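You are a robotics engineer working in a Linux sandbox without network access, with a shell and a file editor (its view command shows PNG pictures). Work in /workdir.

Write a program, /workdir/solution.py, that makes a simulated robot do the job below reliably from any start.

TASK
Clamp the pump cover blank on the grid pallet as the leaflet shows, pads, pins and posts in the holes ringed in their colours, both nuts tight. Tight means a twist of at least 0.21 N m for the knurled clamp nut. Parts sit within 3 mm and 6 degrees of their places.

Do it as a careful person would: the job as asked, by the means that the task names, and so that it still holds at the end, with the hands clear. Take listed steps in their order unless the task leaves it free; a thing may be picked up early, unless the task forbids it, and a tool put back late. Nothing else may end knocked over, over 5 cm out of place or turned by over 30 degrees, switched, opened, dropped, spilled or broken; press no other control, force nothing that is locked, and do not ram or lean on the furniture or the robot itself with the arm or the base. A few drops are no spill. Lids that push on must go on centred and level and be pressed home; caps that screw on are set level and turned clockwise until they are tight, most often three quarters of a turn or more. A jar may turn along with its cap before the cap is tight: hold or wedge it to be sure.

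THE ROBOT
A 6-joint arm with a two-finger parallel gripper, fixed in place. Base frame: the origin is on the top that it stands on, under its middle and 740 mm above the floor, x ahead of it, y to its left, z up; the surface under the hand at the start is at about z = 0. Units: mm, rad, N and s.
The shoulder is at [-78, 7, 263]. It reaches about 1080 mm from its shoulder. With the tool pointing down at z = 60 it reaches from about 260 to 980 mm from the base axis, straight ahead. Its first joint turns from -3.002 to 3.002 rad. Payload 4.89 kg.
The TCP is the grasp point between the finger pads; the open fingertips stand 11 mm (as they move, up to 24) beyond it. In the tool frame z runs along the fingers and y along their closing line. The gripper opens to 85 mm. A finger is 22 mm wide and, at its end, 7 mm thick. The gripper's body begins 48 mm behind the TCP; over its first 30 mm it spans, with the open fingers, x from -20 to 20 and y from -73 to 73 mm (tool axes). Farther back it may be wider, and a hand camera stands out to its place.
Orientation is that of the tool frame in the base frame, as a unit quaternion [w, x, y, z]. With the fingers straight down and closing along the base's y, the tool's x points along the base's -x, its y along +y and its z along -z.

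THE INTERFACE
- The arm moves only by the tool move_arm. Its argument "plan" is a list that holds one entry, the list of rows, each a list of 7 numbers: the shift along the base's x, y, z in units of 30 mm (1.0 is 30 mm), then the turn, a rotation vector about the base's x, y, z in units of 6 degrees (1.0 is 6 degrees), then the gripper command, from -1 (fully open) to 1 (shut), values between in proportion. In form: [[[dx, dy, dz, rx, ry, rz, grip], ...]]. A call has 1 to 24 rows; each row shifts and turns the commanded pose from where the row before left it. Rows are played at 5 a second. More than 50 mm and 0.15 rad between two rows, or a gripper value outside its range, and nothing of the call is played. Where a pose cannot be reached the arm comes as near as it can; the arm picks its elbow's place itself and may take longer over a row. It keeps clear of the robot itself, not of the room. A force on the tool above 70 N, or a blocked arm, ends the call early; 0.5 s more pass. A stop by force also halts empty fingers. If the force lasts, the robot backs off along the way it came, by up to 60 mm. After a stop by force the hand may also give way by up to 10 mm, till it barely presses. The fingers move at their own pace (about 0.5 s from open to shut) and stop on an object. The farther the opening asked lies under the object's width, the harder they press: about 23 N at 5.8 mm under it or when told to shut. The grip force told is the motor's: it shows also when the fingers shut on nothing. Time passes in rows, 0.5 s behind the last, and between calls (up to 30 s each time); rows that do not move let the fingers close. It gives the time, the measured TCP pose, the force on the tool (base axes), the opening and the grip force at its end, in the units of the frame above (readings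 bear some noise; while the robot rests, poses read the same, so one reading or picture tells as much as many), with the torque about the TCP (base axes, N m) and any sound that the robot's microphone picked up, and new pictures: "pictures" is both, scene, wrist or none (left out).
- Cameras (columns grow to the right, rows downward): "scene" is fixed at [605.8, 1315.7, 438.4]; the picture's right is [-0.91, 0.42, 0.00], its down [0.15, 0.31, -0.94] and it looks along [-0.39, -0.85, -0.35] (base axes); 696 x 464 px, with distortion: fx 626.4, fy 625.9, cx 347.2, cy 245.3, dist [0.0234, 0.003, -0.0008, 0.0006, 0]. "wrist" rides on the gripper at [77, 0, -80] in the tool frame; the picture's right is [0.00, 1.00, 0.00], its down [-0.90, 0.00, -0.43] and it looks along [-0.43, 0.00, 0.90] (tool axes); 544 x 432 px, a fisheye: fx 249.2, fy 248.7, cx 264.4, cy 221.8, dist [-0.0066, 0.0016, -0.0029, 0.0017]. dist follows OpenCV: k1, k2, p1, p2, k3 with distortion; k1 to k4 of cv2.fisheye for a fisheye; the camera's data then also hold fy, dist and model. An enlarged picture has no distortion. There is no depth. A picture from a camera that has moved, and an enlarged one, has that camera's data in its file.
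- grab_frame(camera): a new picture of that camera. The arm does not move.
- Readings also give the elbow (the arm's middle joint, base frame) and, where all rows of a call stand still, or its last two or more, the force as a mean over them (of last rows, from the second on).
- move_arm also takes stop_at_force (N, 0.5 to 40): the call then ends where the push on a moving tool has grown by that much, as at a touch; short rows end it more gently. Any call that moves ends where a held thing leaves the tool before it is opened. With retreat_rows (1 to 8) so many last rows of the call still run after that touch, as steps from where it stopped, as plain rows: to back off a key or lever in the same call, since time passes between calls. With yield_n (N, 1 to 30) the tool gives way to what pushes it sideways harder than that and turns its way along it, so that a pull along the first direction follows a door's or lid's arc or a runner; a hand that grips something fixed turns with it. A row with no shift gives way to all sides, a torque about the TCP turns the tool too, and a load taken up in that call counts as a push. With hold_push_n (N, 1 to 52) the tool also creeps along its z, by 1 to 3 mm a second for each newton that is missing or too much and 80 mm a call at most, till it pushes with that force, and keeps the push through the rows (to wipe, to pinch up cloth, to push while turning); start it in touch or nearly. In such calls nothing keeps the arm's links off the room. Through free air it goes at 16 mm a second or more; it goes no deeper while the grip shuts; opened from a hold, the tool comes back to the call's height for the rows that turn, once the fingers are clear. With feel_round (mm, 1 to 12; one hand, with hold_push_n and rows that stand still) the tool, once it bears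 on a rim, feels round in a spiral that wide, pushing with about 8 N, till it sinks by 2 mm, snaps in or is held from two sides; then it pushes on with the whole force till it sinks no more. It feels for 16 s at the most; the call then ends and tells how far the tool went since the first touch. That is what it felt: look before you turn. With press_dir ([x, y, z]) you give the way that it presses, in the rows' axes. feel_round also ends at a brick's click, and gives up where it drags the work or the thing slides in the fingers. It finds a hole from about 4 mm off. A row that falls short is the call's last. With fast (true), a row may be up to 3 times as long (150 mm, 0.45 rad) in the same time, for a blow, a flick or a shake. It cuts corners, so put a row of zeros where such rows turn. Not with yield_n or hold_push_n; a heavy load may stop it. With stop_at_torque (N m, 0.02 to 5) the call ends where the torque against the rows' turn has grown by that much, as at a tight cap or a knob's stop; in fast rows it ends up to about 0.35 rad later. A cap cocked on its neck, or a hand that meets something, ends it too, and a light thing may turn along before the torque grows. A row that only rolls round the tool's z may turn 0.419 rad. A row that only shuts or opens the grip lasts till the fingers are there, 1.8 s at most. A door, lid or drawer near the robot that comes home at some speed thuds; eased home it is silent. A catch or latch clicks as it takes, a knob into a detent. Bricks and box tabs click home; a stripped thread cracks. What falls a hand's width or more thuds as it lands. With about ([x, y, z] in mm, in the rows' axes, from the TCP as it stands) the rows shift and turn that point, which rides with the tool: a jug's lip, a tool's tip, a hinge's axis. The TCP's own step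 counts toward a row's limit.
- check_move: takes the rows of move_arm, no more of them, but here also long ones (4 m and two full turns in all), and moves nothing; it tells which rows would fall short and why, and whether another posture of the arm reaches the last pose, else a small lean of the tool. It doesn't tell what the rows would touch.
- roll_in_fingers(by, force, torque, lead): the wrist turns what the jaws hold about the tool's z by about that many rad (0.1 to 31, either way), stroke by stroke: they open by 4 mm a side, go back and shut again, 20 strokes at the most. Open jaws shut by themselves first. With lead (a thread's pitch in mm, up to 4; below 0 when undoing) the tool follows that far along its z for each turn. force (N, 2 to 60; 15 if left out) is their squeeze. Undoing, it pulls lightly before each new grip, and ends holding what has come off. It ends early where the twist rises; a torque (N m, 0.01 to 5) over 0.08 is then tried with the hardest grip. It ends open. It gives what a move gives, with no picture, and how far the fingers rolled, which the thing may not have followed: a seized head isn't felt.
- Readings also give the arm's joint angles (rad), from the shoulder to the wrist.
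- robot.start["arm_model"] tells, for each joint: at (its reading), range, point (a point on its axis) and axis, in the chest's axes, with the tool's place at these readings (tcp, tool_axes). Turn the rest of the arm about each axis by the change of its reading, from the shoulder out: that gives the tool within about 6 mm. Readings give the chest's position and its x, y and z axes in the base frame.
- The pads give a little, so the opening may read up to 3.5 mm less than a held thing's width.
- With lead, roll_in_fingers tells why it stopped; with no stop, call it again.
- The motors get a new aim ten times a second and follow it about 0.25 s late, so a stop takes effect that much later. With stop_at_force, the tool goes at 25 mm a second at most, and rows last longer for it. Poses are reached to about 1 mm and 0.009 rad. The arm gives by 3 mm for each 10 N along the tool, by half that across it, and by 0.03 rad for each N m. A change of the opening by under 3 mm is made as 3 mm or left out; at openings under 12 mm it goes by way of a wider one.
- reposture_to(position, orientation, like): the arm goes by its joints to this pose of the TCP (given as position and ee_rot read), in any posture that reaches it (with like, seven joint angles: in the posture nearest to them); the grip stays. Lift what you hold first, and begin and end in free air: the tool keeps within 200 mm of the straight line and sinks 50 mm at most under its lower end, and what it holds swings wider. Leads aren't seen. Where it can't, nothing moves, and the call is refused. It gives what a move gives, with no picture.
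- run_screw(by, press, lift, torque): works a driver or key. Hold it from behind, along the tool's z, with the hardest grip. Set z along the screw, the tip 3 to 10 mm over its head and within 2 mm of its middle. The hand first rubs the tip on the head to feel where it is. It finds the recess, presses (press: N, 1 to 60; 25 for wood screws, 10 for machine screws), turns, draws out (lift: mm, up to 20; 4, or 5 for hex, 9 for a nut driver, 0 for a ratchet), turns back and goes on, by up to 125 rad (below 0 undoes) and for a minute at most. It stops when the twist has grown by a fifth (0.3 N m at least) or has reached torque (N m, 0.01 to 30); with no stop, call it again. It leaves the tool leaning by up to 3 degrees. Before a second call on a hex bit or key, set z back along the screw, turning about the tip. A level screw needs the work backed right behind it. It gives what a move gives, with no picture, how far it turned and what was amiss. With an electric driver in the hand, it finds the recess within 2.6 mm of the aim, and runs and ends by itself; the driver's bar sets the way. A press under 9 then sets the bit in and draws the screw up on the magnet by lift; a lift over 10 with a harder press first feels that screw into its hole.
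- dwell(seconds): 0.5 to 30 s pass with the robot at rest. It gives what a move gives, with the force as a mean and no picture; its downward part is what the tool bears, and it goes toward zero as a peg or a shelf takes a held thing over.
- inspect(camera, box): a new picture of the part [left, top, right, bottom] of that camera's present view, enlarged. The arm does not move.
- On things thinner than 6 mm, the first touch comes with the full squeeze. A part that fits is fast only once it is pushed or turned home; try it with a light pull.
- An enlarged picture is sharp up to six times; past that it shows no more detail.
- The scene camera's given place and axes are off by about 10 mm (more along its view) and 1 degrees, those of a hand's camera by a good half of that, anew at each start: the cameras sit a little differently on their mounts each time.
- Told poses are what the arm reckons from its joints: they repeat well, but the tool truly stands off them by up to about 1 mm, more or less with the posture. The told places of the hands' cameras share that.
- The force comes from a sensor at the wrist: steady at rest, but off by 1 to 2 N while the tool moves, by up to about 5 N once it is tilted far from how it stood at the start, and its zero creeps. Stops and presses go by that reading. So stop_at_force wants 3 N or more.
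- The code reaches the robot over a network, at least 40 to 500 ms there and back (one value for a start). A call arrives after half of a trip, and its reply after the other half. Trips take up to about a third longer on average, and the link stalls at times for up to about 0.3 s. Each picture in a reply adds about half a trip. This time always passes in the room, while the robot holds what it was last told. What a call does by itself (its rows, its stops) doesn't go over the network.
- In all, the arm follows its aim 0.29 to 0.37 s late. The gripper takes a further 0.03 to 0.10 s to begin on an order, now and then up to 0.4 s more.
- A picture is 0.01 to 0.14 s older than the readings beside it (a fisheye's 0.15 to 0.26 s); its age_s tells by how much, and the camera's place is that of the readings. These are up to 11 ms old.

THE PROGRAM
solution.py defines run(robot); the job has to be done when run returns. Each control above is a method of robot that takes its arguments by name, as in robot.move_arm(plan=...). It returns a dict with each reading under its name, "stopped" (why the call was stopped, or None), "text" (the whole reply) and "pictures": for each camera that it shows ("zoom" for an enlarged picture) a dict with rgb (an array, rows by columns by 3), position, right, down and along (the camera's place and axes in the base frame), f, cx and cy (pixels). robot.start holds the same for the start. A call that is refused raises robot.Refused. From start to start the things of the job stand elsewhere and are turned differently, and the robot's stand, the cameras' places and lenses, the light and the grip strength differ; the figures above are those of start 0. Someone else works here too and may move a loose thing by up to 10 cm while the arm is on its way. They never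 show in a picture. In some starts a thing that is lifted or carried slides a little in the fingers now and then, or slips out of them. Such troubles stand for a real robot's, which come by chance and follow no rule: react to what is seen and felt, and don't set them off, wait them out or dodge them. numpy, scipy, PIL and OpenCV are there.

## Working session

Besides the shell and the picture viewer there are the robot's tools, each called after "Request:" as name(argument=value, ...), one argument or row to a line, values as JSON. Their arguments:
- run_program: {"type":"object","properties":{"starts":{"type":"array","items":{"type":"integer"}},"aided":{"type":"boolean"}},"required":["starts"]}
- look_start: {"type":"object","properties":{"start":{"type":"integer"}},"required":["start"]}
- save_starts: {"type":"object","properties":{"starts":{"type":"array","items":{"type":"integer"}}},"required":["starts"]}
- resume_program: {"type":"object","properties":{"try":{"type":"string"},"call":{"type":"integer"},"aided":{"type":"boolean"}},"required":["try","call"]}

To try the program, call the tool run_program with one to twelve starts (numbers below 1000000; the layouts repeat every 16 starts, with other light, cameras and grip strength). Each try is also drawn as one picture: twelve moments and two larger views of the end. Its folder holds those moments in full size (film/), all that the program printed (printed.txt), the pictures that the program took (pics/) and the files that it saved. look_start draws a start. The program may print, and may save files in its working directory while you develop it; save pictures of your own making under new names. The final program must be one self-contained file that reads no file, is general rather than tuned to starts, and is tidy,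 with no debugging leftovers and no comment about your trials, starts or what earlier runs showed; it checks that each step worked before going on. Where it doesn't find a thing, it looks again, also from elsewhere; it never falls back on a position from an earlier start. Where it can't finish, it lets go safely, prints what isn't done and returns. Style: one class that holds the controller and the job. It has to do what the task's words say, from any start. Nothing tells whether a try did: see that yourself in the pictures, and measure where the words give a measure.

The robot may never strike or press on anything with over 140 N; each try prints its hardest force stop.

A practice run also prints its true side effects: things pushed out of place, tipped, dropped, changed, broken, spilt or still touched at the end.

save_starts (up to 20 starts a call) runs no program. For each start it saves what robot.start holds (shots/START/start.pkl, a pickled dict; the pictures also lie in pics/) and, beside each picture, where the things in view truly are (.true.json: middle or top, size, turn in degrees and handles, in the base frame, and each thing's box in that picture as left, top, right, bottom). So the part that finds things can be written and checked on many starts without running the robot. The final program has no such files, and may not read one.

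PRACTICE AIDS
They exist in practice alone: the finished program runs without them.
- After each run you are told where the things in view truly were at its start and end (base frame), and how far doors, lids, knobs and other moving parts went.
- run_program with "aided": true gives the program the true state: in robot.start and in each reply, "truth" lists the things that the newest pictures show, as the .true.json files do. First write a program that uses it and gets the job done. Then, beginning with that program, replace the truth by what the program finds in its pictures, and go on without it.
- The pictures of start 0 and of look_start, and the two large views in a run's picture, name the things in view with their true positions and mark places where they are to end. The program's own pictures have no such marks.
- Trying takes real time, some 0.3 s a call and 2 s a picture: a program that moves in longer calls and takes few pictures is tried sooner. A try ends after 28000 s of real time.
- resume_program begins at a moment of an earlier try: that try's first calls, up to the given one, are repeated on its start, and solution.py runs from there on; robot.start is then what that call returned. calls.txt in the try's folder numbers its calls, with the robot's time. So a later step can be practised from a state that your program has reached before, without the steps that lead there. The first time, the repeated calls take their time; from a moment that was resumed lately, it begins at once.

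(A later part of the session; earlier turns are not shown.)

```bash
cd /workdir && cat src/40_fit.py src/50_detect.py
```

```text
    # ------------------------------------------------------------------ fitting shapes to pictures

    def edges(self, view, thing, reach):
        """Finds the picture's edges within reach (mm) of a thing's visible contour.

        For each point of the contour it gives how far aside the edge lies (mm), how clear it is
        (0 to 1), and the direction in which the point would have to move to get there.
        """
        eye = view.camera[:3, 3]
        points, tangents, marks = self.contour(thing.kind, thing.pose, eye)
        total = len(points)
        shown = self.visible(view, points, [thing])
        points, tangents = points[shown], tangents[shown]
        if len(points) < 8:
            return None
        across = np.cross(points - eye, tangents)
        across /= np.linalg.norm(across, axis=1, keepdims=True).clip(1e-6)
        pixels = self.project(view, points)
        along = self.project(view, points + 0.1 * tangents) - pixels
        along /= np.linalg.norm(along, axis=1, keepdims=True).clip(1e-9)
        normals = along[:, ::-1] * [1, -1]
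        scale = 10 * ((self.project(view, points + 0.1 * across) - pixels) * normals).sum(1)
        span = max(1.5, reach * np.median(abs(scale)))
        steps = np.arange(-np.ceil(span) - 2, np.ceil(span) + 2.1, 0.5)
        profiles = 0
        for slide in -1.5, 0, 1.5:
            spots = ((pixels + slide * along)[:, None] + normals[:, None] * steps[:, None]).astype(np.float32)
            profiles += cv2.remap(view.image, spots, None, cv2.INTER_LINEAR, borderMode=cv2.BORDER_REPLICATE)
        slopes = np.linalg.norm(gaussian_filter1d(profiles, 1.5, axis=1, order=1, mode="nearest"), axis=2) / 1.5
        before, slope, after = slopes[:, :-2], slopes[:, 1:-1], slopes[:, 2:]
        clear = np.where((slope > before) & (slope >= after), slope ** 2 / (slope ** 2 + 0.03 ** 2), 0)
        best = np.arange(len(points)), (clear * slope ** 0.3 * np.exp(-(steps[1:-1] / span) ** 2)).argmax(1)
        bend = (before[best] - 2 * slope[best] + after[best]).clip(max=-1e-9)
        aside = steps[1:-1][best[1]] + 0.25 * ((before[best] - after[best]) / bend).clip(-1, 1)
        grain = 1 / abs(scale).clip(0.05)
        return Record(points=points, across=across, aside=aside * grain * np.sign(scale), clear=clear[best],
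                      grain=grain, marks=marks[shown], share=len(points) / total)

    @staticmethod
    def weights(edges, reach):
        """Weights that make a whole contour count about as much as a dozen good measurements."""
        noise = 0.1 + 0.3 * edges.grain
        agree = 1 / (1 + (edges.aside / np.maximum(1.5 * noise, reach / 3)) ** 2)
        return 12 * edges.clear * agree ** 2 / noise ** 2 / max(len(noise), 60)

    def fit(self, thing, views, spread, axes=np.eye(3), reaches=(3, 2, 1.5, 1, 0.7)):
        """Moves a thing to where the views show it, and gives how well it matches them (0 to 1).

        spread tells how far it may be off: mm along the axes, then rad about them.
        """
        stiffness, moved = np.diag(1 / np.square(spread)), np.zeros(6)
        for reach in reaches:
            centre = self.carry(thing.pose, self.shapes[thing.kind].middle)
            matrix, pull = stiffness.copy(), -stiffness @ moved
            for edges in filter(None, (self.edges(view, thing, reach) for view in views)):
                effect = np.c_[edges.across @ axes, np.cross(edges.points - centre, edges.across) @ axes]
                weighted = effect.T * self.weights(edges, reach)
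                matrix += weighted @ effect
                pull += weighted @ edges.aside
            step = np.linalg.solve(matrix, pull)
            moved += step
            turn, axis = axes @ step[3:], thing.pose[:3, 2]
            if thing.kind in ROUND:
                turn -= axis * (axis @ turn)
            thing.pose = self.pose(centre + axes @ step[:3], turn) @ self.shifted(thing.pose, -centre)
        return self.match(thing, views)

    def match(self, thing, views):
        """The share of a thing's contour that lies on edges in the views; nil if it is mostly hidden."""
        scores = []
        for edges in (self.edges(view, thing, 1.0) for view in views):
            if edges and edges.share > (0.1 if thing is self.pallet else 0.3):
                hits = edges.clear * np.exp(-0.5 * (edges.aside / (0.25 + 0.7 * edges.grain)) ** 2)
                scores.append(np.mean([hits[part].mean() for part in (edges.marks, ~edges.marks) if part.sum() > 3]))
        return float(np.mean(scores)) if scores else 0.0

    def calibrate(self, views, lifts=(0,)):
        """Finds how the camera truly sits on the hand and how far the joints read off, from views of the pallet."""
        holes = np.array([(i * PITCH, j * PITCH, DECK) for i in (-3, -1, 1, 3) for j in (-1, 1)])
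        rough, fix, sightings = self.pallet.pose, self.camera_fix, []
        for view in views:
            if self.refind_pallet(view, 25, lifts, (10, 10, 10, 0.03, 0.03, 0.2)):
                sightings.append((view, self.project(view, self.carry(self.pallet.pose, holes))))
            self.pallet.pose = rough
        if len(sightings) < 5:
            raise RuntimeError("the pallet shows in too few pictures")
        probes = [self.hand_down(SHOULDER + (reach, 0, -230), 0) for reach in (350, 500, 650)]

        def misfit(guess):
            self.pallet.pose = rough @ self.pose(guess[:3], guess[3] * UP)
            self.camera_fix = fix @ self.pose(guess[4:7], guess[7:10])
            self.joint_errors = np.r_[guess[10:], 0]
            for view in views:
                self.place_view(view)
            errors = [self.project(view, self.carry(self.pallet.pose, holes)) - pixels for view, pixels in sightings]
            strays = [(self.true_pose(probe) - probe)[:3, 3] for probe in probes]
            return np.r_[np.ravel(errors), 2 * self.pallet.pose[2, 3], 0.5 * np.ravel(strays), 150 * guess[10:]]

        best = least_squares(misfit, np.zeros(15), loss="soft_l1", x_scale="jac").x
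        if np.median(abs(misfit(best))) > 1.5:
            raise RuntimeError("the pictures of the pallet do not agree")
    # ------------------------------------------------------------------ finding things

    def from_above(self, view, centre, count, cell, height):
        """A view redrawn on a level grid at that height, count by count cells round centre."""
        xs, ys = (middle + (np.arange(count) - (count - 1) / 2) * cell for middle in centre[:2])
        points = np.dstack([*np.meshgrid(xs, ys), np.full((count, count), height)])
        pixels = self.project(view, points).astype(np.float32)
        return cv2.remap(view.image, pixels, None, cv2.INTER_LINEAR, borderValue=(np.nan,) * 3)

    def edge_map(self, view, centre, count, cell, height):
        """How clearly edges run which way (as doubled angles), on such a grid."""
        fine = 2 if cell * view.lens["f"] > 1.5 * view.camera[2, 3] else 1
        level = self.from_above(view, centre, count * fine, cell / fine, height)
        dy, dx = np.nan_to_num(np.gradient(level, cell / fine, axis=(0, 1)))
        tensor = np.dstack([(dx * dx - dy * dy).sum(2), (2 * dx * dy).sum(2), (dx * dx + dy * dy).sum(2)])
        tensor = cv2.GaussianBlur(cv2.resize(tensor, (count, count), interpolation=cv2.INTER_AREA), (0, 0), 0.5)
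        return (tensor[..., :2] / (tensor[..., 2:] + 0.035 ** 2)).astype(np.float32)

    def propose(self, view, kind, centre, radius, lift=0.0, turns=None):
        """The likeliest poses of an upright thing within radius of centre, with their scores, best first."""
        shape = self.shapes[kind]
        cell = 1.0 if shape.size < 30 else 2.0 if shape.size < 100 else 3.0
        if turns is None:
            turns = [0] if kind in ROUND else np.linspace(0, 2 * np.pi, int(1.4 * shape.size), endpoint=False)
        points, tangents, _ = self.contour(kind, np.eye(4), 1e4 * UP + 1)
        level = abs(points[:, 2] - shape.face) < 0.5
        places, ways = points[level, :2] @ [1, 1j] / cell, np.angle(tangents[level, :2] @ [1, 1j])
        half, count = int(abs(places).max()) + 2, int(radius / cell)
        field = self.edge_map(view, centre, 2 * (count + half) + 1, cell, lift + shape.face)
        best, best_turn = np.zeros((2, 2 * count + 1, 2 * count + 1), np.float32)
        for turn in turns:
            spots, normals = places * np.exp(1j * turn) + half * (1 + 1j), -np.exp(2j * (ways + turn))
            pattern = np.zeros((2 * half + 1, 2 * half + 1, 2), np.float32)
            cells = spots.imag.round().astype(int), spots.real.round().astype(int)
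            np.add.at(pattern, cells, np.c_[normals.real, normals.imag] / len(spots))
            score = cv2.matchTemplate(field, pattern, cv2.TM_CCORR)
            best_turn[score > best] = turn
            best = np.maximum(best, score)
        peaks = np.argwhere((best > 0.3) & (best == cv2.dilate(best, np.ones((11, 11), np.uint8))))
        return [(best[y, x], self.pose((*centre[:2] + cell * (np.array([x, y]) - count), lift), best_turn[y, x] * UP))
                for y, x in sorted(peaks, key=lambda peak: -best[tuple(peak)])]

    def refind_pallet(self, view, radius, lifts=(0,), spread=RESTING):
        """Moves the pallet to the place within radius where the view shows it; False if there is none."""
        pallet, known = self.pallet, self.pallet.pose
        turns = np.arctan2(known[1, 0], known[0, 0]) + np.arange(-radius // 5, radius // 5 + 1) / 70
        guesses = [guess for lift in lifts for guess in self.propose(view, "pallet", known[:3, 3], radius, lift, turns)]
        best, place = 0.55, known
        for _, guess in sorted(guesses, key=lambda guess: -guess[0])[:3]:
            self.put_pallet(guess)
            match = self.fit(pallet, [view], spread, reaches=(3, 3, 2, 2, 1.5, 1, 0.7))
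            if match > best:
                best, place = match, pallet.pose
        self.put_pallet(place)
        return place is not known

    def put_pallet(self, pose):
        """Notes the pallet's pose; the parts that are home go with it."""
        self.pallet.pose = pose
        for thing in self.things:
            if thing.seat is not None:
                thing.pose = pose @ thing.seat

    @staticmethod
    def coloured(kind, tints):
        """Which tints (taken against the table's) have the hue of this kind of part."""
        colour = (tints[..., 1] + 1j * tints[..., 2] + TABLE_COLOUR) * np.exp(-1j * HUES[kind])
        return (abs(colour) > 0.3) & (abs(np.angle(colour)) < 0.6)

    def has_its_colour(self, view, thing):
        """Whether a part has the colour of its kind; what glare has bleached counts for nothing."""
        inside = np.zeros(view.image.shape[:2], np.uint8)
        for solid in self.shapes[thing.kind].solids:
            pixels = self.project(view, self.carry(thing.pose, solid.corners))
            cv2.fillConvexPoly(inside, cv2.convexHull(pixels.clip(-999, 1999).round().astype(np.int32)), 1)
        around = cv2.dilate(inside, np.ones((61, 61), np.uint8)) > inside
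        if not around.any():
            return False
        tints = view.image[cv2.erode(inside, None) > 0] - np.median(view.image[around], axis=0)
        if thing.kind not in HUES:
            return all(self.coloured(kind, tints).sum() <= 0.5 * len(tints) for kind in PEGS)
        own = self.coloured(thing.kind, tints)
        return own.sum() + 0.03 * len(own) >= 0.25 * (own | (tints[:, 0] < 0.5)).sum()

    def add(self, thing):
        """Takes a thing into the list unless it would be inside a known one; a large thing ousts small loose ones."""
        def core(item):
            shape = self.shapes[item.kind]
            return self.carry(item.pose, np.vstack([shape.middle, 0.8 * shape.corners + 0.2 * shape.middle]))

        def apart(other):
            return min(self.distance(other, core(thing)).min(), self.distance(thing, core(other)).min()) > 0

        if all(apart(other) or (other.kind in ROUND and other.seat is None and thing.kind not in ROUND)
               for other in self.things):
            self.things = [*filter(apart, self.things), thing]

    def borne(self, point):
        """Whether the table or a known thing is right under a point."""
        return point[2] < 1 or any(self.distance(thing, (point - 2 * UP)[None])[0] < 0 for thing in self.things)

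    def scan(self, view, kinds, centre, radius, lift=0.0):
        """Adds the things of these kinds that a view shows within radius of centre, resting at that height."""
        found = []
        for kind in kinds:
            guesses = [(score, self.thing(kind, pose)) for score, pose in self.propose(view, kind, centre, radius, lift)
                       if score > 0.5 and self.borne(pose[:3, 3])]
            middles = np.reshape([self.middle(thing) for _, thing in guesses], (-1, 3))
            for (score, thing), shown in zip(guesses, self.visible(view, middles)):
                if shown and self.has_its_colour(view, thing):
                    match = self.fit(thing, [view], RESTING, reaches=(2.5, 2, 1.2, 0.8))
                    if match > 0.45 and score + match > 1.25:
                        found.append((match + score / 2 + (self.shapes[kind].size > 30), thing))
        for _, thing in sorted(found, key=lambda entry: -entry[0]):
            refuted = any(old.kind == thing.kind and np.linalg.norm((old.pose - thing.pose)[:3, 3]) < 6
                          for old in self.refuted)
            if not refuted and self.match(thing, [view]) > 0.45:
                self.add(thing)

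    def patches(self, view, kind, centre, radius, height):
        """The middles of patches in a peg's colour and size that no known thing accounts for."""
        level = self.from_above(view, centre, 2 * radius + 1, 1.0, height)
        mask = self.coloured(kind, level - np.median(view.image[::8, ::8], axis=(0, 1))).astype(np.uint8)
        for operation, size in (cv2.MORPH_CLOSE, 7), (cv2.MORPH_OPEN, 9):
            mask = cv2.morphologyEx(mask, operation, cv2.getStructuringElement(cv2.MORPH_ELLIPSE, (size, size)))
        _, _, sizes, middles = cv2.connectedComponentsWithStats(mask)
        middles = middles[(sizes[:, cv2.CC_STAT_AREA] > 120) & (sizes[:, cv2.CC_STAT_AREA] < 1500)]
        middles = np.c_[middles - radius + centre[:2], np.full(len(middles), height)]
        return middles[self.visible(view, middles)]

    def silhouette(self, view, kind):
        """A view that shows nothing but what has the colour of this kind of part."""
        mask = self.coloured(kind, view.image - np.median(view.image[::8, ::8], axis=(0, 1))).astype(np.uint8)
        for operation, size in (cv2.MORPH_OPEN, 3), (cv2.MORPH_CLOSE, 25):
            mask = cv2.morphologyEx(mask, operation, cv2.getStructuringElement(cv2.MORPH_ELLIPSE, (size, size)))
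        mask = cv2.GaussianBlur(mask.astype(np.float32), (0, 0), 1.5)
        return Record(**{**vars(view), "image": np.dstack([mask, 0 * mask, 0 * mask])})

    def settle(self, peg):
        """Squares up the pose of a peg that nearly rests on the table; from then on one view will do for it."""
        shape, axis = self.shapes[peg.kind], peg.pose[:3, 2]
        tilt = np.arccos(axis[2].clip(-1, 1))
        square = round(2 * tilt / np.pi) * np.pi / 2
        flat = abs(tilt - square) < 0.12
        peg.pose = (self.pose(self.middle(peg), np.arctan2(axis[1], axis[0]) * UP)
                    @ self.pose(turn=(0, square if flat else tilt, 0)) @ self.pose(-shape.middle))
        lowest = self.carry(peg.pose, np.vstack([shape.corners, 0 * UP]))[:, 2].min()
        if lowest < 3:
            peg.pose = self.shifted(peg.pose, -lowest * UP)
            peg.views = [] if flat else peg.views

    def examine(self, kind, point):
        """Looks closely for a peg that stands, lies or leans near a point, and adds it."""
        peg, found = self.thing(kind, None, self.look_round(point, 50)), []
        masks = [self.silhouette(view, kind) for view in peg.views]
        ways = [(np.pi / 2, turn) for turn in np.arange(12) * np.pi / 6] + [(0, 0), (np.pi, 0)]
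        for (tilt, turn), middle in product(ways, self.patches(peg.views[0], kind, point, 45, point[2])):
            peg.pose = self.pose(middle, turn * UP) @ self.pose(turn=(0, tilt, 0))
            peg.pose = peg.pose @ self.pose(-1.1 * self.shapes[kind].middle)
            self.fit(peg, masks, FREE, reaches=(9, 7, 5, 5, 4, 3, 2, 1))
            found.append((self.fit(peg, peg.views, FREE, reaches=(2, 1.5, 1, 0.7)), peg.pose))
        match, peg.pose = max(found, key=lambda entry: entry[0], default=(0, None))
        if match > 0.5:
            self.settle(peg)
            self.add(peg)

    def look_round(self, point, radius):
        """Close views of a point from above and from two sides."""
        views = [self.look_at(point, 220, radius)]
        for bearing in self.bearing(point) + np.array([2.2, -2.2]):
            views.append(self.look_at(point, 220, radius, slant=0.4, bearing=bearing))
        return views

    def spot_pallet(self, view):
        """Looks for the pallet in a wide view, either way round."""
        centre = view.tool[:3, 3]
        found = []
        for _, guess in self.propose(view, "pallet", centre, 450)[:3]:
            for turn in 0, np.pi:
                pallet = self.thing("pallet", guess @ self.pose(turn=turn * UP))
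                match = self.fit(pallet, [view], (10, 10, 8, 1e-4, 1e-4, 0.2), reaches=(6, 4, 4, 3, 2, 2))
                found.append((match, pallet))
        match, pallet = max(found, key=lambda entry: entry[0], default=(0, None))
        return pallet if match > 0.5 else None

    def spot_leaflet(self, view):
        """The best match in a wide view for the leaflet's board, which stands behind the pallet."""
        corners = np.array([(-210, -96.5, 0), (210, -96.5, 0), (210, 38.5, 265), (-210, 38.5, 265)])
        sides = np.roll(corners, -1, axis=0) - corners
        points = (corners + sides * np.linspace(0.03, 0.97, 12)[:, None, None]).reshape(-1, 3)
        inward = np.tile(np.roll(sides, -1, axis=0) / np.linalg.norm(np.roll(sides, -1, axis=0), axis=1)[:, None], (12, 1))
        flat = self.shifted(self.pallet.pose, -self.pallet.pose[2, 3] * UP)
        best = np.array([0.0, 330.0, 0.0])
        for spans, counts, depth in ((220, 130, 0.35), (37, 33, 21), 8), ((14, 10, 0.04), (9, 11, 9), 3):
            places = best + np.array(list(product(*(np.linspace(-a, a, n) for a, n in zip(spans, counts)))))
            poses = np.tile(np.eye(4), (len(places), 1, 1))
            poses[:, :3, :3] = Rotation.from_rotvec(places[:, 2:] * UP).as_matrix()
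            poses[:, :2, 3] = places[:, :2]
            pixels = (self.project(view, self.carry(flat @ poses, points + side * depth * inward)) for side in (1, -1))
            inner, outer = (cv2.remap(view.image, side.astype(np.float32), None, cv2.INTER_LINEAR) for side in pixels)
            scores = np.tanh(3 * (inner - outer)[..., 0]).mean(1)
            best = places[scores.argmax()]
        pose = flat @ poses[scores.argmax()] @ self.pose(turn=np.pi / 2 * UP) @ self.pose(turn=(np.pi / 2, 0, 0))
        return scores.max(), self.thing("leaflet", pose)

    @staticmethod
    def bearing(point):
        """The direction in which a point lies from the shoulder."""
        return np.arctan2(point[1] - SHOULDER[1], point[0] - SHOULDER[0])

    def find_pallet(self):
        """Looks over the table from high up, further and further round, till the pallet shows."""
        self.move(self.shifted(self.tool, max(0.0, 340 - self.tool[2, 3]) * UP))
        ahead = self.bearing(self.tool[:3, 3])
        for swing in 0, 0.5, -0.5, 1, -1, 1.6, -1.6, 2.2, -2.2:
            bearing = np.clip(ahead + swing, -1.4, 1.8)
            self.travel([self.hand_down(SHOULDER + (450 * np.cos(bearing), 450 * np.sin(bearing), 120), bearing)])
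            self.pallet = self.spot_pallet(self.wide_view())
            if self.pallet:
                self.things.append(self.pallet)
                return
        raise RuntimeError("the pallet is not to be seen")

    def find_leaflet(self):
        """Finds the leaflet, so that the arm can keep off it."""
        sightings = []
        for along, turn in (0, 0), (60, 0.4), (-60, -0.4):
            above = [self.pallet.pose @ self.hand_down((along, back, 470), turn + spin - np.pi / 2)
                     for back in (150, 100) for spin in (0, 0.3, -0.3)]
            self.travel(above)
            sightings.append(self.spot_leaflet(self.wide_view()))
            if sightings[-1][0] > 0.55:
                break
        score, leaflet = max(sightings, key=lambda entry: entry[0])
        if score > 0.3:
            self.things.append(leaflet)

    def measure_pallet(self):
        """Views the pallet from all round, which fixes both its place and the camera's."""
        deck = self.carry(self.pallet.pose, DECK * UP)
        bearing = self.bearing(deck)
        views = [self.look_at(deck, distance, 135, slant, bearing + aside, bearing + turn, (*ray, 1))
                 for distance, slant, aside, turn, ray in PALLET_VIEWS]
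        self.calibrate(views, lifts=range(-20, 21, 4))
        self.calibrate(views)

    def table_spots(self):
        """Spots round the pallet at which a part can lie."""
        grid = np.array(list(product(range(-520, 561, 40), range(-280, 361, 40), [8.0])))
        spots = self.carry(self.pallet.pose, grid)
        reach = np.linalg.norm((spots - SHOULDER)[:, :2], axis=1)
        usable = (reach > 120) & (reach < 930)
        for thing in self.things:
            if thing.kind in ("stand", "leaflet"):
                usable &= (self.distance(thing, spots) > 10) & (self.distance(thing, spots + (0, 0, 70)) > -30)
        return spots[usable]

    def missing(self, wanted):
        """The kinds of which fewer things are known than there must be."""
        return [kind for kind in wanted if sum(thing.kind == kind for thing in self.things) < THINGS[kind]]

    def search(self, wanted, centre, lifts=(0.0,)):
        """Searches outward from centre, at these heights, till all things of the wanted kinds are known.

        A first round looks straight down. A second one looks at a slant, and gives what a close
        view has refuted another chance.
        """
        spots, ring = self.table_spots(), 35 * np.array([(1, 0, 0), (0, 1, 0), (-1, 0, 0), (0, -1, 0)])
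        for slant in 0, 0.4:
            unseen, examined = spots, []
            if slant and self.missing(wanted):
                self.refuted = []
            while self.missing(wanted) and len(unseen) > 3:
                urgency = np.exp(-np.linalg.norm(unseen - centre, axis=1) / 250)
                target = spots[((np.linalg.norm(spots[:, None] - unseen, axis=2) < 150) @ urgency).argmax()]
                seen = np.linalg.norm(unseen - target, axis=1) < 150
                try:
                    view = self.look_at(target, 400, 200, slant)
                    seen |= np.all([self.visible(view, unseen + aside) for aside in ring], axis=0)
                    for lift in lifts:
                        self.scan(view, self.missing(wanted) if lift else THINGS, target, 240, lift)
                    for lift, kind in product(lifts, PEGS):
                        for point in self.patches(view, kind, target, 220, lift + 10):
                            if kind in self.missing(wanted) and self.borne(point - 10 * UP) \
                                    and all(np.linalg.norm(point - old) > 15 for old in examined):
                                examined.append(point)
                                self.examine(kind, point)
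                except RuntimeError as trouble:
                    print(f"Cannot look at {target[:2].round()}: {trouble}.")
                unseen = unseen[~seen]
```

```bash
cd /workdir && cat src/60_handle.py
```

```text
    # ------------------------------------------------------------------ choosing grips

    def grip(self, kind, tool, turns, width, cost, along=0.0, skew=0.0):
        """One style of grip: the tool's poses in the part's frame, for each turn about the part's axis.

        A skewed grip comes at the part out of true, and turns it into line as the fingers shut.
        """
        tools, holds = (np.array([self.pose((along, 0, 0), (turn + aside) * UP) @ tool for turn in turns])
                        for aside in (skew, 0))
        opening = min((width + 28 * abs(np.sin(skew))) / np.cos(skew) + 12, FULL_OPENING)
        lean = np.arccos(np.clip(-tool[2, 2], -1, 1))
        cost += 4 * abs(skew) + 0.6 * (tool[2, 0] < -1e-6)
        direct = not skew and lean < (0.01 if kind == "nut" else 1)
        return Record(tools=tools, holds=holds, width=width, opening=opening, lean=lean, cost=cost, direct=direct)

    def grips(self, kind):
        """The ways to take a part. The hand may lean; a peg that is not upright may also be taken crosswise."""
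        part, grips = PARTS[kind], []
        all_round, either_way = np.arange(24) * np.pi / 12, np.array([0, np.pi])

        def leaning(lean, width, corner=None):
            corner = corner or np.clip((2.5 if part.tips < 10 else 6) / (np.tan(abs(lean)) + 1e-6), 4, 11)
            side = 1 if lean > 0 else -1
            return self.hand_down((side * corner, 0, part.tips), 0, lean) @ self.pose((side * 11, 0, -self.fingertip(width)))

        for lean in [0.0] + [side * lean for lean in (0.1, 0.2, 0.35, 0.5, 0.65, 0.8, 0.95) for side in (1, -1)]:
            if kind == "arm":
                grips += [self.grip(kind, leaning(lean, part.width), either_way, part.width, 0.3 * (along != -8), along, skew)
                          for skew in (0, 0.3, -0.3, 0.6, -0.6) for along in (-8, -22, 10)]
                grips.append(self.grip(kind, leaning(lean, 80), either_way + np.pi / 2, 80, 3))
            else:
                grips.append(self.grip(kind, leaning(lean, part.width), all_round, part.width, 0))
            if kind in PEGS and abs(lean) > 0.6:
                grips += [self.grip(kind, leaning(lean, part.width, corner), all_round, part.width, 0.05 * corner)
                          for corner in (8, 11)]
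        if kind in PEGS:
            body = self.shapes[kind].solids[1]
            for slant, side, along in product((-0.4, 0, 0.4, 0.8), (1, -1), (0, 8, -8)):
                depth = (part.width / 2 - 2.5 - 11 * abs(np.sin(slant))) / np.cos(slant)
                tool = self.hand_down(((body.low + body.high) / 2 + along) * UP, 0, side * (np.pi / 2 + slant))
                tool = tool @ self.pose((depth - self.fingertip(part.width)) * UP)
                grips.append(self.grip(kind, tool, all_round, part.width, 3 + 0.1 * abs(along)))
        return grips

    def rate(self, tools, opening, ignore, rise, back_off=0.0):
        """What it costs to work at each tool pose, with room to rise and to back off; infinite if there is none."""
        free = self.room(tools, opening, ignore) > 0
        for shifts in np.tile(rise * UP, (len(tools), 1)), -back_off * tools[:, :3, 2]:
            if free.any():
                free[free] = self.room_along(tools[free], shifts[free], opening, ignore) > 0
        costs = np.full(len(tools), np.inf)
        if free.any():
            tools = tools[free]
            tilt = np.arccos((-tools[:, 2, 2]).clip(-1, 1))
            cramp = 10 - self.room(self.shifted(tools, 10 * UP), opening, ignore).clip(max=10)
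            costs[free] = 3 * tilt + 3 * tilt ** 2 + 0.02 * cramp ** 2 + 0.05 * self.effort(tools)
        return costs

    def plan_picks(self, parts, seat):
        """The best ways to pick up one of the parts, each with whether it can go straight on to the seat."""
        def least_cost(grip):
            return grip.cost + 6 * min(grip.lean, 1)

        plans = []
        for grip, part in product(sorted(self.grips(parts[0].kind), key=least_cost), parts):
            if len(plans) > 12 and least_cost(grip) > min(plan.cost for plan in plans) + 2.5:
                break
            picking = self.rate(part.pose @ grip.tools, grip.opening, [part], 15, BACK_OFF)
            placing = np.full(len(picking), np.inf)
            if grip.direct and picking.min() < np.inf:
                placing = self.rate(self.pallet.pose @ seat @ grip.holds, grip.width + 8, [part], HOVER - seat[2, 3])
            if part.kind in ROUND:
                placing[:] = placing.min()
            detour = DETOUR + 3 * grip.lean
            costs = grip.cost + picking + np.minimum(placing, detour)
            plans += [Record(part=part, grip=grip, tool=grip.tools[i], hold=grip.holds[i], cost=costs[i],
                             direct=placing[i] < detour) for i in np.argsort(costs)[:3] if costs[i] < np.inf]
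        return sorted(plans, key=lambda plan: plan.cost)

    # ------------------------------------------------------------------ handling parts

    def forget(self, part):
        """Strikes a part from the list; the search for it begins where it was last known."""
        self.things = [thing for thing in self.things if thing is not part]
        self.lost = part

    def look_again(self, part):
        """Fits a part anew in a close view, whichever way round it lies."""
        known, best, place = part.pose, 0.0, part.pose
        view = self.close_view(self.middle(part), self.shapes[part.kind].size + 15)
        turns = np.linspace(0, 2 * np.pi, {"blank": 4, "arm": 2}.get(part.kind, 1), endpoint=False)
        for (x, y), turn in product(product((0, -4, 4), repeat=2), turns):
            if best < 0.75 or x == y == 0:
                part.pose = self.shifted(known, (x, y, 0)) @ self.pose(turn=turn * UP)
                self.fit(part, [view] + part.views, FREE if part.views else RESTING, reaches=(4, 3, 3, 2, 1, 0.7))
                match = self.match(part, [view])
                if match > best:
                    best, place = match, part.pose
        if best < 0.5:
            part.pose = known
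            self.forget(part)
            self.refuted.append(part)
            raise RuntimeError(f"the {part.kind} is no longer where it was")
        part.pose = place
        if part.views and part.kind in PEGS:
            self.settle(part)

    def holding(self):
        """Whether the fingers stand as far apart as the held part is wide."""
        return self.held is not None and -4 < self.reading["width"] - self.held.width < 2

    def reach_for(self, plans):
        """Brings the open fingers round a part by the first plan that can be carried out, and gives that plan."""
        tools = np.array([plan.part.pose @ plan.tool for plan in plans])
        self.set_opening(plans[0].grip.opening)
        chosen = self.travel(tools @ self.pose(-BACK_OFF * UP), lambda index: [tools[index]])
        plan, part = plans[chosen], plans[chosen].part
        self.set_opening(plan.grip.opening)
        self.look_again(part)
        tool = part.pose @ plan.tool
        if np.linalg.norm(tool[:3, 3] - tools[chosen, :3, 3]) > 5 \
                or np.linalg.norm(self.turn_between(tool, tools[chosen])) > 0.15:
            raise RuntimeError(f"the {part.kind} lies otherwise than it seemed")
        self.move(tool @ self.pose(-45 * UP), step=15)
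        if self.touch(tool, 10):
            self.forget(part)
            raise RuntimeError(f"the fingers met something on the way to the {part.kind}")
        return plan

    def pick(self, kind, seat):
        """Picks up the handiest loose part of a kind, and tells whether it can go straight to its seat.

        A part that has come to lie on something is taken first, since it may be in the way.
        """
        loose = [thing for thing in self.things if thing.kind == kind and thing.seat is None]
        loose = [part for part in loose if self.carry(part.pose, self.shapes[kind].corners)[:, 2].min() > 5] or loose
        plans = loose and self.plan_picks(loose, seat)
        if not plans:
            for part in loose:
                self.forget(part)
            raise RuntimeError(f"there is no {kind} that the fingers can get at")
        plan = self.reach_for(plans)
        self.held = part = plan.part
        part.grip, part.width = np.linalg.inv(plan.hold), plan.grip.width
        self.set_opening(0)
        if not self.holding():
            raise RuntimeError(f"the fingers did not get the {kind}")
        self.move(self.shifted(self.tool, 12 * UP))
        return plan.direct

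    def view_past_fingers(self):
        return self.close_view(self.carry(self.tool, np.array([20.0, 0, 40])), 130)

    def check_grip(self, view):
        """Tells whether a view shows that the held part has slid along the pads, and notes where to.

        A picture tells too little of a small shift along the line of sight, so that does not count.
        """
        if not self.holding():
            raise RuntimeError(f"the {self.held.kind} has left the fingers")
        part, known, closing = self.held, self.held.pose, self.tool[:3, 1]
        onward = np.cross(closing, UP) / np.linalg.norm(np.cross(closing, UP))
        axes = np.c_[onward, closing, np.cross(onward, closing)]
        corners = self.shapes[part.kind].corners
        sights = self.carry(known, corners) - view.camera[:3, 3]
        sights /= np.linalg.norm(sights, axis=1, keepdims=True)
        best = max(self.fit(part, [view], (0.6, 0.2, 0.6, 0.003, 0.015, 0.003), axes, (2, 1.5, 1, 0.7)) + 0.1, 0.5)
        place = known
        for x, z in product((0, -4, 4, -8, 8), (0, -5, -10)):
            if best < 0.78 or x == z == 0:
                part.pose = self.shifted(known, axes @ (x, 0, z))
                match = self.fit(part, [view], (3, 0.2, 2, 0.003, 0.06, 0.003), axes, (4, 3, 2, 1.5, 1, 0.7, 0.7))
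                if match > best:
                    best, place = match, part.pose
        shifts = self.carry(place, corners) - self.carry(known, corners)
        slid = np.linalg.norm(np.cross(shifts, sights), axis=1).max() > 2
        if slid:
            part.grip = np.linalg.inv(self.tool) @ place
        self.put_tool(self.tool)
        return slid

    def check_pallet(self, view):
        """Tells whether a view shows the pallet in its place; if not, it is looked for from further off."""
        known = self.pallet.pose
        in_place = self.fit(self.pallet, [view], (1.5, 1.5, 0.1, 1e-4, 1e-4, 0.003), reaches=(2, 1.5, 1, 0.7)) > 0.55
        self.put_pallet(self.pallet.pose if in_place else known)
        if not in_place and not any(self.refind_pallet(self.look_at(known[:3, 3], 380, 240, slant), 130)
                                    for slant in (0, 0.4)):
            raise RuntimeError("the pallet is not to be seen")
        return in_place

    def bring_over(self, places, rise):
        """Carries the held part to above the best of these poses, and gives that pose."""
        part = self.held
        tools = places @ np.linalg.inv(part.grip)
        costs = self.rate(tools, part.width + 8, [part], rise)
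        if part.kind == "nut":
            costs[~(abs(self.joints(tools)[:, 5] + 1) < 1.3)] = np.inf
        order = np.argsort(costs)[:np.isfinite(costs).sum()]
        return places[order[self.travel(self.shifted(tools[order], rise * UP), lambda index: [tools[order[index]]])]]

    def let_go(self, rise):
        """Opens the fingers a little and draws them off upward."""
        part, self.held = self.held, None
        self.set_opening(part.width + 8)
        self.move(self.shifted(self.tool, 20 * UP), step=10)
        self.move(self.shifted(self.tool, (rise - 20) * UP))

    def set_aside(self):
        """Puts the held part on a free spot of the table: upright, or lying if it is held crosswise."""
        part, size = self.held, self.shapes[self.held.kind].size
        spots = self.carry(self.pallet.pose, np.array(list(product(range(-300, 301, 20), range(-130, 201, 20), [8]))))
        gaps = np.min([self.distance(thing, spots) for thing in self.things if thing is not part], axis=0) - size
        remote = (abs(np.linalg.norm((spots - SHOULDER)[:, :2], axis=1) - 520) - 130).clip(0)
        merit = gaps.clip(max=60) - remote - 0.03 * np.linalg.norm(spots - self.middle(part), axis=1)
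        places = np.array([self.pose(spots[i] * (1, 1, 0), turn * UP) for i in np.argsort(-merit)[:12] if gaps[i] > 5
                           for turn in np.arange(12) * np.pi / 6]).reshape(-1, 4, 4)
        if part.kind in PEGS and part.grip[2, 2] > -0.45:
            lying = self.pose((0, 0, part.width / 2), (0, np.pi / 2, 0)) @ self.pose(-size * UP)
            places = places[self.rate(places @ self.hand_down(30 * UP, 0, 0.65), 30, [part], 15, BACK_OFF) < np.inf]
            closing = part.grip[1, :2]
            level = [self.pose(turn=(np.arctan2(closing[0], closing[1]) + turn) * UP) for turn in (0, np.pi)]
            places = np.vstack([places @ lying @ turn for turn in level])
        place = self.bring_over(places, 70)
        self.check_grip(self.view_past_fingers())
        tool = place @ np.linalg.inv(part.grip)
        self.move(self.shifted(tool, 20 * UP))
        self.touch(self.shifted(tool, -10 * UP), 6)
        self.let_go(70)
        part.pose, part.views = place, []

    def lower_onto(self, seat):
        """Lowers the held part into its seat till it bears; a nut ends on the top of its stud."""
        part, entry = self.held, PARTS[self.held.kind].entry
        seats = np.array([seat @ self.pose(turn=step * np.pi / 12 * UP) for step in range(24 if part.kind in ROUND else 1)])

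        def too_high():
            if not self.holding():
                raise RuntimeError(f"the {part.kind} has left the fingers")
            return part.pose[2, 3] - (self.pallet.pose @ seat)[2, 3] > PARTS[part.kind].slack

        found_afresh = False
        for _ in range(3):
            turned = np.linalg.inv(self.pallet.pose) @ self.bring_over(self.pallet.pose @ seats, HOVER - seat[2, 3])
            view = self.view_past_fingers()
            if self.check_grip(view) and part.kind == "nut":
                raise RuntimeError("the nut has slid off the middle of the fingers")
            found_afresh = not found_afresh and not self.check_pallet(view)
            if found_afresh:
                continue
            goal = self.pallet.pose @ turned @ np.linalg.inv(part.grip)
            self.move(self.shifted(goal, (HOVER - seat[2, 3]) * UP), self.shifted(goal, (entry + 9) * UP), step=15)
            self.touch(self.shifted(goal, -6 * UP), 9)
            if too_high():
                self.feel_round()
            if too_high():
                self.check_grip(self.view_past_fingers())
            if not too_high():
                return
            self.move(self.shifted(self.tool, (HOVER - part.pose[2, 3]) * UP), step=15)
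        raise RuntimeError(f"the {part.kind} does not go home")

    def feel_round(self):
        self.play([self.row()] * 5, hold_push_n=9, feel_round=3, press_dir=[0, 0, -1])

    def tighten(self):
        """Turns the nut between the fingers till the twist is reached."""
        for _ in range(4):
            reading = self.note(self.robot.roll_in_fingers(by=20, force=20, torque=NUT_TORQUE, lead=THREAD_LEAD))
            self.opening = reading["width"]
            if "rose to the torque" in reading["text"]:
                return
        raise RuntimeError("the nut does not get tight")

    def screw_on(self):
        """Starts the held nut on its thread under a light push, tries it with a pull, and runs it down."""
        start = self.shifted(self.tool, 3 * UP)
        for attempt in range(3):
            if attempt:
                self.move(start)
                self.feel_round()
            self.play([self.row()] * 5, hold_push_n=4)
            self.play([self.row(turn=-0.2 * UP)] * 10, hold_push_n=4)
            if self.touch(self.shifted(self.tool, 5 * UP), 8):
                return self.tighten()
        raise RuntimeError("the nut does not take the thread")

    def retighten(self, nut):
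        """Takes a nut that is on its stud and turns it tight."""
        grip = self.grips("nut")[0]
        tools = nut.pose @ grip.tools
        costs = self.rate(tools, grip.opening, [nut], BACK_OFF) + abs(self.joints(tools)[:, 5] + 0.5)
        self.reach_for([Record(part=nut, grip=grip, tool=grip.tools[i]) for i in np.argsort(costs)[:8]])
        self.tighten()
        self.move(self.shifted(self.tool, BACK_OFF * UP), step=15)

    def shows_in(self, part, seat):
        """Whether a close view from where the hand is shows the part in its seat."""
        part.pose = self.pallet.pose @ seat
        view = self.close_view(self.middle(part), self.shapes[part.kind].size + 15)
        return self.fit(part, [view], (1, 1, 0.5, 0.005, 0.005, 0.02), reaches=(2, 1.5, 1, 0.7)) > 0.55

    def examine_seat(self, kind, seat):
        """Looks from three sides for a part that is in a seat or perched on it, and adds it."""
        self.check_pallet(self.look_at(self.carry(self.pallet.pose, DECK * UP), 300, 140))
        home, found = self.pallet.pose @ seat, []
        part = self.thing(kind, home)
        part.views = self.look_round(self.middle(part), self.shapes[kind].size + 25)
        for rise in np.arange(0, PARTS[kind].entry + 3, 4):
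            part.pose = self.shifted(home, rise * UP)
            found.append((self.fit(part, part.views, (1.5, 1.5, 3, 0.04, 0.04, 0.04)), part.pose))
        match, part.pose = max(found, key=lambda entry: entry[0])
        if match > 0.55:
            self.things.append(part)
            miss, turn = (part.pose - home)[:3, 3], self.turn_between(home, part.pose)
            if np.linalg.norm(miss[:2]) < 3 and np.linalg.norm(turn) < 0.08:
                if kind == "nut":
                    part.pose, part.views = self.shifted(home, miss), []
                elif miss[2] < 3:
                    part.pose, part.seat = home, seat
```

```bash
cd /workdir && cat src/70_job.py src/99_tail.py; cat tracer.py; cat drop_solution.py; cat tr.sh; cat showrun.py; cat ed.py; cat build.sh
```

```text
    # ------------------------------------------------------------------ the job

    def seats(self):
        """The leaflet's steps: each part with its pose in the pallet's frame."""
        steps = []
        for kind, part in PARTS.items():
            places = {"blank": [(0, 0, 0)], "arm": [(STUDS[0] - 6, 0, 0), (STUDS[1] + 6, 0, np.pi)]}.get(kind)
            if kind in PEGS:
                places = [(i * PITCH, j * PITCH, 0) for i, j in RINGS[kind]]
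            for x, y, turn in places or [(x, 0, 0) for x in STUDS]:
                steps.append((kind, self.pose((x, y, part.seat), turn * UP)))
        return steps

    def survey(self):
        """Finds the pallet, the leaflet and the parts."""
        self.find_pallet()
        self.find_leaflet()
        self.measure_pallet()
        self.search(THINGS, self.pallet.pose[:3, 3])

    def fetch(self, kind, seat):
        """Takes up a part, by way of the table where the first grip will not do for its seat."""
        for _ in range(3):
            if self.pick(kind, seat):
                return self.held
            self.set_aside()
        raise RuntimeError(f"no grip on the {kind} suits its seat")

    def mount(self, kind, seat):
        """Puts a part in its seat and checks that it is there; a nut is also turned tight."""
        on_stud = [thing for thing in self.things if thing.kind == kind == "nut" and self.over(thing, seat) < 4]
        if on_stud:
            part = on_stud[0]
            self.retighten(part)
        else:
            part = self.fetch(kind, seat)
            self.lower_onto(seat)
            if kind == "nut":
                self.screw_on()
            self.let_go(70)
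        if not self.shows_in(part, seat):
            self.forget(part)
            raise RuntimeError(f"the {kind} does not show in its seat")
        part.seat, part.views = seat, []

    def over(self, part, seat):
        """How far aside from a seat a part is."""
        return np.linalg.norm((part.pose - self.pallet.pose @ seat)[:2, 3])

    def recover(self, kind, seat):
        """After a mishap: puts down what is still held, frees the hand, and finds what has gone astray."""
        if self.holding():
            if self.over(self.held, seat) < 10:
                self.move(self.shifted(self.tool, max(0.0, HOVER - self.held.pose[2, 3]) * UP), step=15)
            self.set_aside()
        if self.held:
            self.forget(self.held)
            self.held = None
            self.set_opening(max(self.reading["width"], self.lost.width) + 8)
        if self.lost and self.over(self.lost, seat) < 30 and self.missing([kind]):
            self.examine_seat(kind, seat)
        centre = (self.lost or self.pallet).pose[:3, 3] * (1, 1, 0)
        self.search(self.missing(PARTS), centre, lifts=(0.0, DECK, PARTS["arm"].seat))
        self.lost = None

    def take_step(self, kind, seat):
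        """Gets one part into its seat, trying afresh after each mishap."""
        for thing in self.things:
            if thing.seat is seat:
                thing.seat = None
        for attempt in range(8):
            try:
                if attempt:
                    self.recover(kind, seat)
                if not any(thing.seat is seat for thing in self.things):
                    self.mount(kind, seat)
                return
            except (RuntimeError, self.robot.Refused) as trouble:
                print(f"Setback with the {kind}: {trouble}.")
        raise RuntimeError(f"the {kind} could not be mounted")

    def withdraw(self):
        """Puts down what is still held and takes the hand clear."""
        try:
            if self.holding():
                self.set_aside()
            self.travel([self.shifted(self.tool, rise * UP) for rise in (120, 60)]
                        + [self.tool @ self.pose(-100 * UP)])
        except (RuntimeError, self.robot.Refused) as trouble:
            print(f"The hand stays where it is: {trouble}.")

    def run(self):
        """Takes the leaflet's steps, then tries both nuts once more, since each clamp may have eased the other."""
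        steps = self.seats()
        steps += steps[-2:]
        try:
            self.survey()
            while steps:
                self.take_step(*steps[0])
                steps.pop(0)
            print("The blank is clamped and both nuts are tight.")
        except (RuntimeError, self.robot.Refused) as trouble:
            undone = [kind for kind, _ in steps[:-2]] + ["the last tightening of the nuts"]
            print(f"Stopped: {trouble}. Not done: {', '.join(undone)}.")
        self.withdraw()

def run(robot):
    PalletJob(robot).run()
"""dev: traced job"""
from dev import *
import traceback
np.set_printoptions(precision=2,suppress=True,linewidth=200)
class Traced(job.PalletJob):
    def __init__(s,robot):
        s.f=open('trace.txt','w',buffering=1); s.depth=0; s.log=[]; s.t0=time.time()
        super().__init__(Spy(robot))
    def say(s,*a): print(f"[{s.robot.calls:4d} {s.reading['time']:6.0f}s {time.time()-s.t0:4.0f}r]"+'  '*s.depth,*a,file=s.f)
    def err(s,t):
        T=[x for x in (s.robot.truth or []) if NAMES.get(x['name'])==t.kind]
        if not T or t.pose is None: return ''
        m=s.middle(t); x=min(T,key=lambda x:np.linalg.norm(np.array(x['centre'])-m))
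        return f"err {m-np.array(x['centre'])} tilt {x.get('tilt')}"
    def make_view(s,picture):
        v=super().make_view(picture)
        s.log.append(dict(pic=picture,tool=s.tool,measured=s.measured,opening=s.reading['width'],tag=s.robot.calls,fix=s.camera_fix,dq=s.joint_errors,truth=s.robot.truth,things=[(t.kind,t.pose,t.seat is not None,t is s.held) for t in s.things]))
        return v
    def fit(s,thing,views,*a,**k):
        b=thing.pose; m=super().fit(thing,views,*a,**k)
        if s.inside in('look_again','shows_in','check_pallet','examine_seat'):
            s.say(f'fit {thing.kind} pic{len(s.log)-1} m={m:.2f} moved',thing.pose[:3,3]-b[:3,3],np.degrees(s.turn_between(b,thing.pose)),s.err(thing))
        return m
    def touch(s,pose,force):
        r=super().touch(pose,force); s.say('touch',r,'left',s.tool[:3,3]-pose[:3,3],'F',s.reading['contact_force'],'w',s.reading['width'],(s.reading['stopped'] or '')[:70].split(':')[-1].replace(' the force on the tool changed by as much as was ask','')); return r
    def feel_round(s):
        b=s.tool; super().feel_round(); s.say('feel',s.tool[:3,3]-b[:3,3],s.reading['stopped'] or '')
    def check_grip(s,v):
        g=s.held.grip; old,s.inside=s.inside,None; r=super().check_grip(v); s.inside=old
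        s.say('SLID' if r else 'grip',(s.held.grip-g)[:3,3],np.degrees(s.turn_between(g,s.held.grip)),s.err(s.held)); return r
    def note(s,r):
        super().note(r)
        if False or hasattr(s,'robot') and ('rolled' in r['text'] or (r.get('stopped') and 'as much as was asked' not in r['stopped'] and 'it sank' not in r['stopped'])): s.say('TEXT',s.tool[:3,3],r['width'],[l[:250] for l in r['text'].split('\n') if 'roll' in l or 'stop' in l or 'sound' in l])
        return r
    def set_opening(s,o):
        super().set_opening(o)
        if o==0: s.say('shut w',s.reading['width'],'lean',np.degrees(np.arccos(min(1,-s.tool[2,2]))).round(),'at',s.tool[:3,3])
    def add(s,t):
        super().add(t)
        if s.things[-1] is t: s.say('add',t.kind,s.middle(t),s.err(t))
    def accepted(s,poses):
        r=super().accepted(poses)
        if not r: s.say('refused way to',poses[-1][:3,3])
        return r
    drops={}
    def travel(s,goals,then=lambda i:()):
        s.sab=bool(s.held and s.drops.get(s.held.kind) and s.inside=='lower_onto' and s.held.pose[2,3]<45)
        try: return super().travel(goals,then)
        finally: s.sab=False
    sab=False
    def play(s,rows,**o):
        if not s.sab: return super().play(rows,**o)
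        s.sab=False; s.drops[s.held.kind]-=1; n=int(s.rng.integers(2,max(3,len(rows)))); g=rows[0][6]-0.15
        rows=rows[:n]+[r[:6]+[g] for r in rows[n:n+3]]; k=len(rows)-24
        if k>0: super().play(rows[:k]); rows=rows[k:]
        super().play(rows); super().play([s.row()]*6)
        s.robot.grab_frame(camera='scene')
        s.say('DROP',s.held.kind,s.tool[:3,3],[(t['centre'],t['tilt']) for t in s.robot.truth if NAMES.get(t['name'])==s.held.kind])
        return True
    inside=None
    quick=False
    def seats(s): return [x for x in super().seats() if not(s.quick and x[0]=='nut')]
    def go(s,f=None):
        try: (f or s.run)()
        except BaseException: traceback.print_exc(file=s.f); raise
        finally:
            s.say('end'); pickle.dump(s.log,open('log.pkl','wb'))
def wrap(name,quiet=False):
    f=getattr(job.PalletJob,name)
    def g(s,*a,**k):
        if not quiet: s.say(name,*[x if isinstance(x,str) else getattr(x,'kind','') for x in a]); s.depth+=1
        old,s.inside=s.inside,name
        try:
            r=f(s,*a,**k)
            if name=='tighten': s.say('z',s.tool[:3,3],[l[:200] for l in s.reading['text'].split('\n') if 'roll' in l or 'stop' in l])
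            return r
        except Exception as e:
            if not getattr(e,'told',0): s.say('!!',name,repr(e)[:300]); e.told=1
            raise
        finally:
            s.inside=old
            if not quiet: s.depth-=1
    setattr(Traced,name,g)
for n in 'find_pallet find_leaflet measure_pallet search examine examine_seat mount set_aside recover tighten retighten'.split(): wrap(n)
for n in 'look_again shows_in check_pallet scan pick lower_onto'.split(): wrap(n,True)
import sys
sys.path.insert(0,'/workdir')
import tracer, numpy as np
def run(robot):
    t=tracer.Traced(robot); t.rng=np.random.default_rng(tracer.startno())
    t.drops=dict(pin=1,blank=1,arm=2,washer=2,nut=2)
    t.go()
#!/bin/sh
# short trace summary
for d in /workdir/runs/$1*; do echo "== $(basename $d) $(tail -1 $d/trace.txt | cut -c1-22)"; grep -E 'DROP|!!|SLID|TEXT.*(left|slip|force|block)|refused|Error|examine|set_aside|recover' $d/trace.txt | cut -c1-${2:-170} | head -${3:-14}; done
import sys; from dev import *
from showlog import draw, sheet
def told(p): return job.PalletJob.squared(np.array([p[k] for k in ('right','down','along','position')]).T)
def load(run):
    import glob
    d=glob.glob(f'/workdir/runs/{run}')[0]; log=pickle.load(open(d+'/log.pkl','rb')); j=job.PalletJob(Stub(0))
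    j.mounts=[np.linalg.inv(e.get('measured',e['tool']))@told(e['pic']) for e in log]*3
    def at(i):
        j.held=None; j.measured=log[i].get('measured',log[i]['tool'])
        e=log[i]; j.tool=e['tool']; j.reading=dict(width=e['opening']); j.camera_fix=e['fix']; j.joint_errors=e.get('dq',np.zeros(6)); v=j.make_view(e['pic']); v.truth=e['truth']
        j.things=[j.thing(k,p) for k,p,_,_ in e['things']]; j.held=None
        for t,x in zip(j.things,e['things']):
            if t.kind=='pallet': j.pallet=t
            if x[3]: j.held=t
        for t,x in zip(j.things,e['things']):
            if x[2]: t.seat=np.linalg.inv(j.pallet.pose)@t.pose
        return v
    return j,at,log
if __name__=='__main__':
    j,at,log=load(sys.argv[1]); ims=[]
    for i in eval(sys.argv[2]):
        v=at(i); im=draw(j,v,[t for t in j.things if t.kind not in('stand','leaflet') and (len(sys.argv)<4 or t.kind in sys.argv[3])]); cv2.putText(im,str(i),(5,25),0,0.8,(0,255,255),2); ims.append(im)
    sheet(ims,cols=min(3,len(ims)),size=500)
def sub(f,a,b):
    f='/workdir/src/'+f; s=open(f).read(); assert s.count(a)==1,(f,a,s.count(a)); open(f,'w').write(s.replace(a,b))
def meth(f,name,new):
    import re
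    f='/workdir/src/'+f; s=open(f).read()
    m=re.search(r'(    @staticmethod\n)?    def '+name+r'\(.*?(?=\n    def |\n    @|\n    # ---|\Z)',s,re.S); assert m,name
    open(f,'w').write(s[:m.start()]+(new.strip('\n')+'\n' if new else '')+s[m.end()+(0 if new else 1):])
#!/bin/sh
cd /workdir && cat src/*.py > job.py && python3 -c "import job" && wc -l job.py
```

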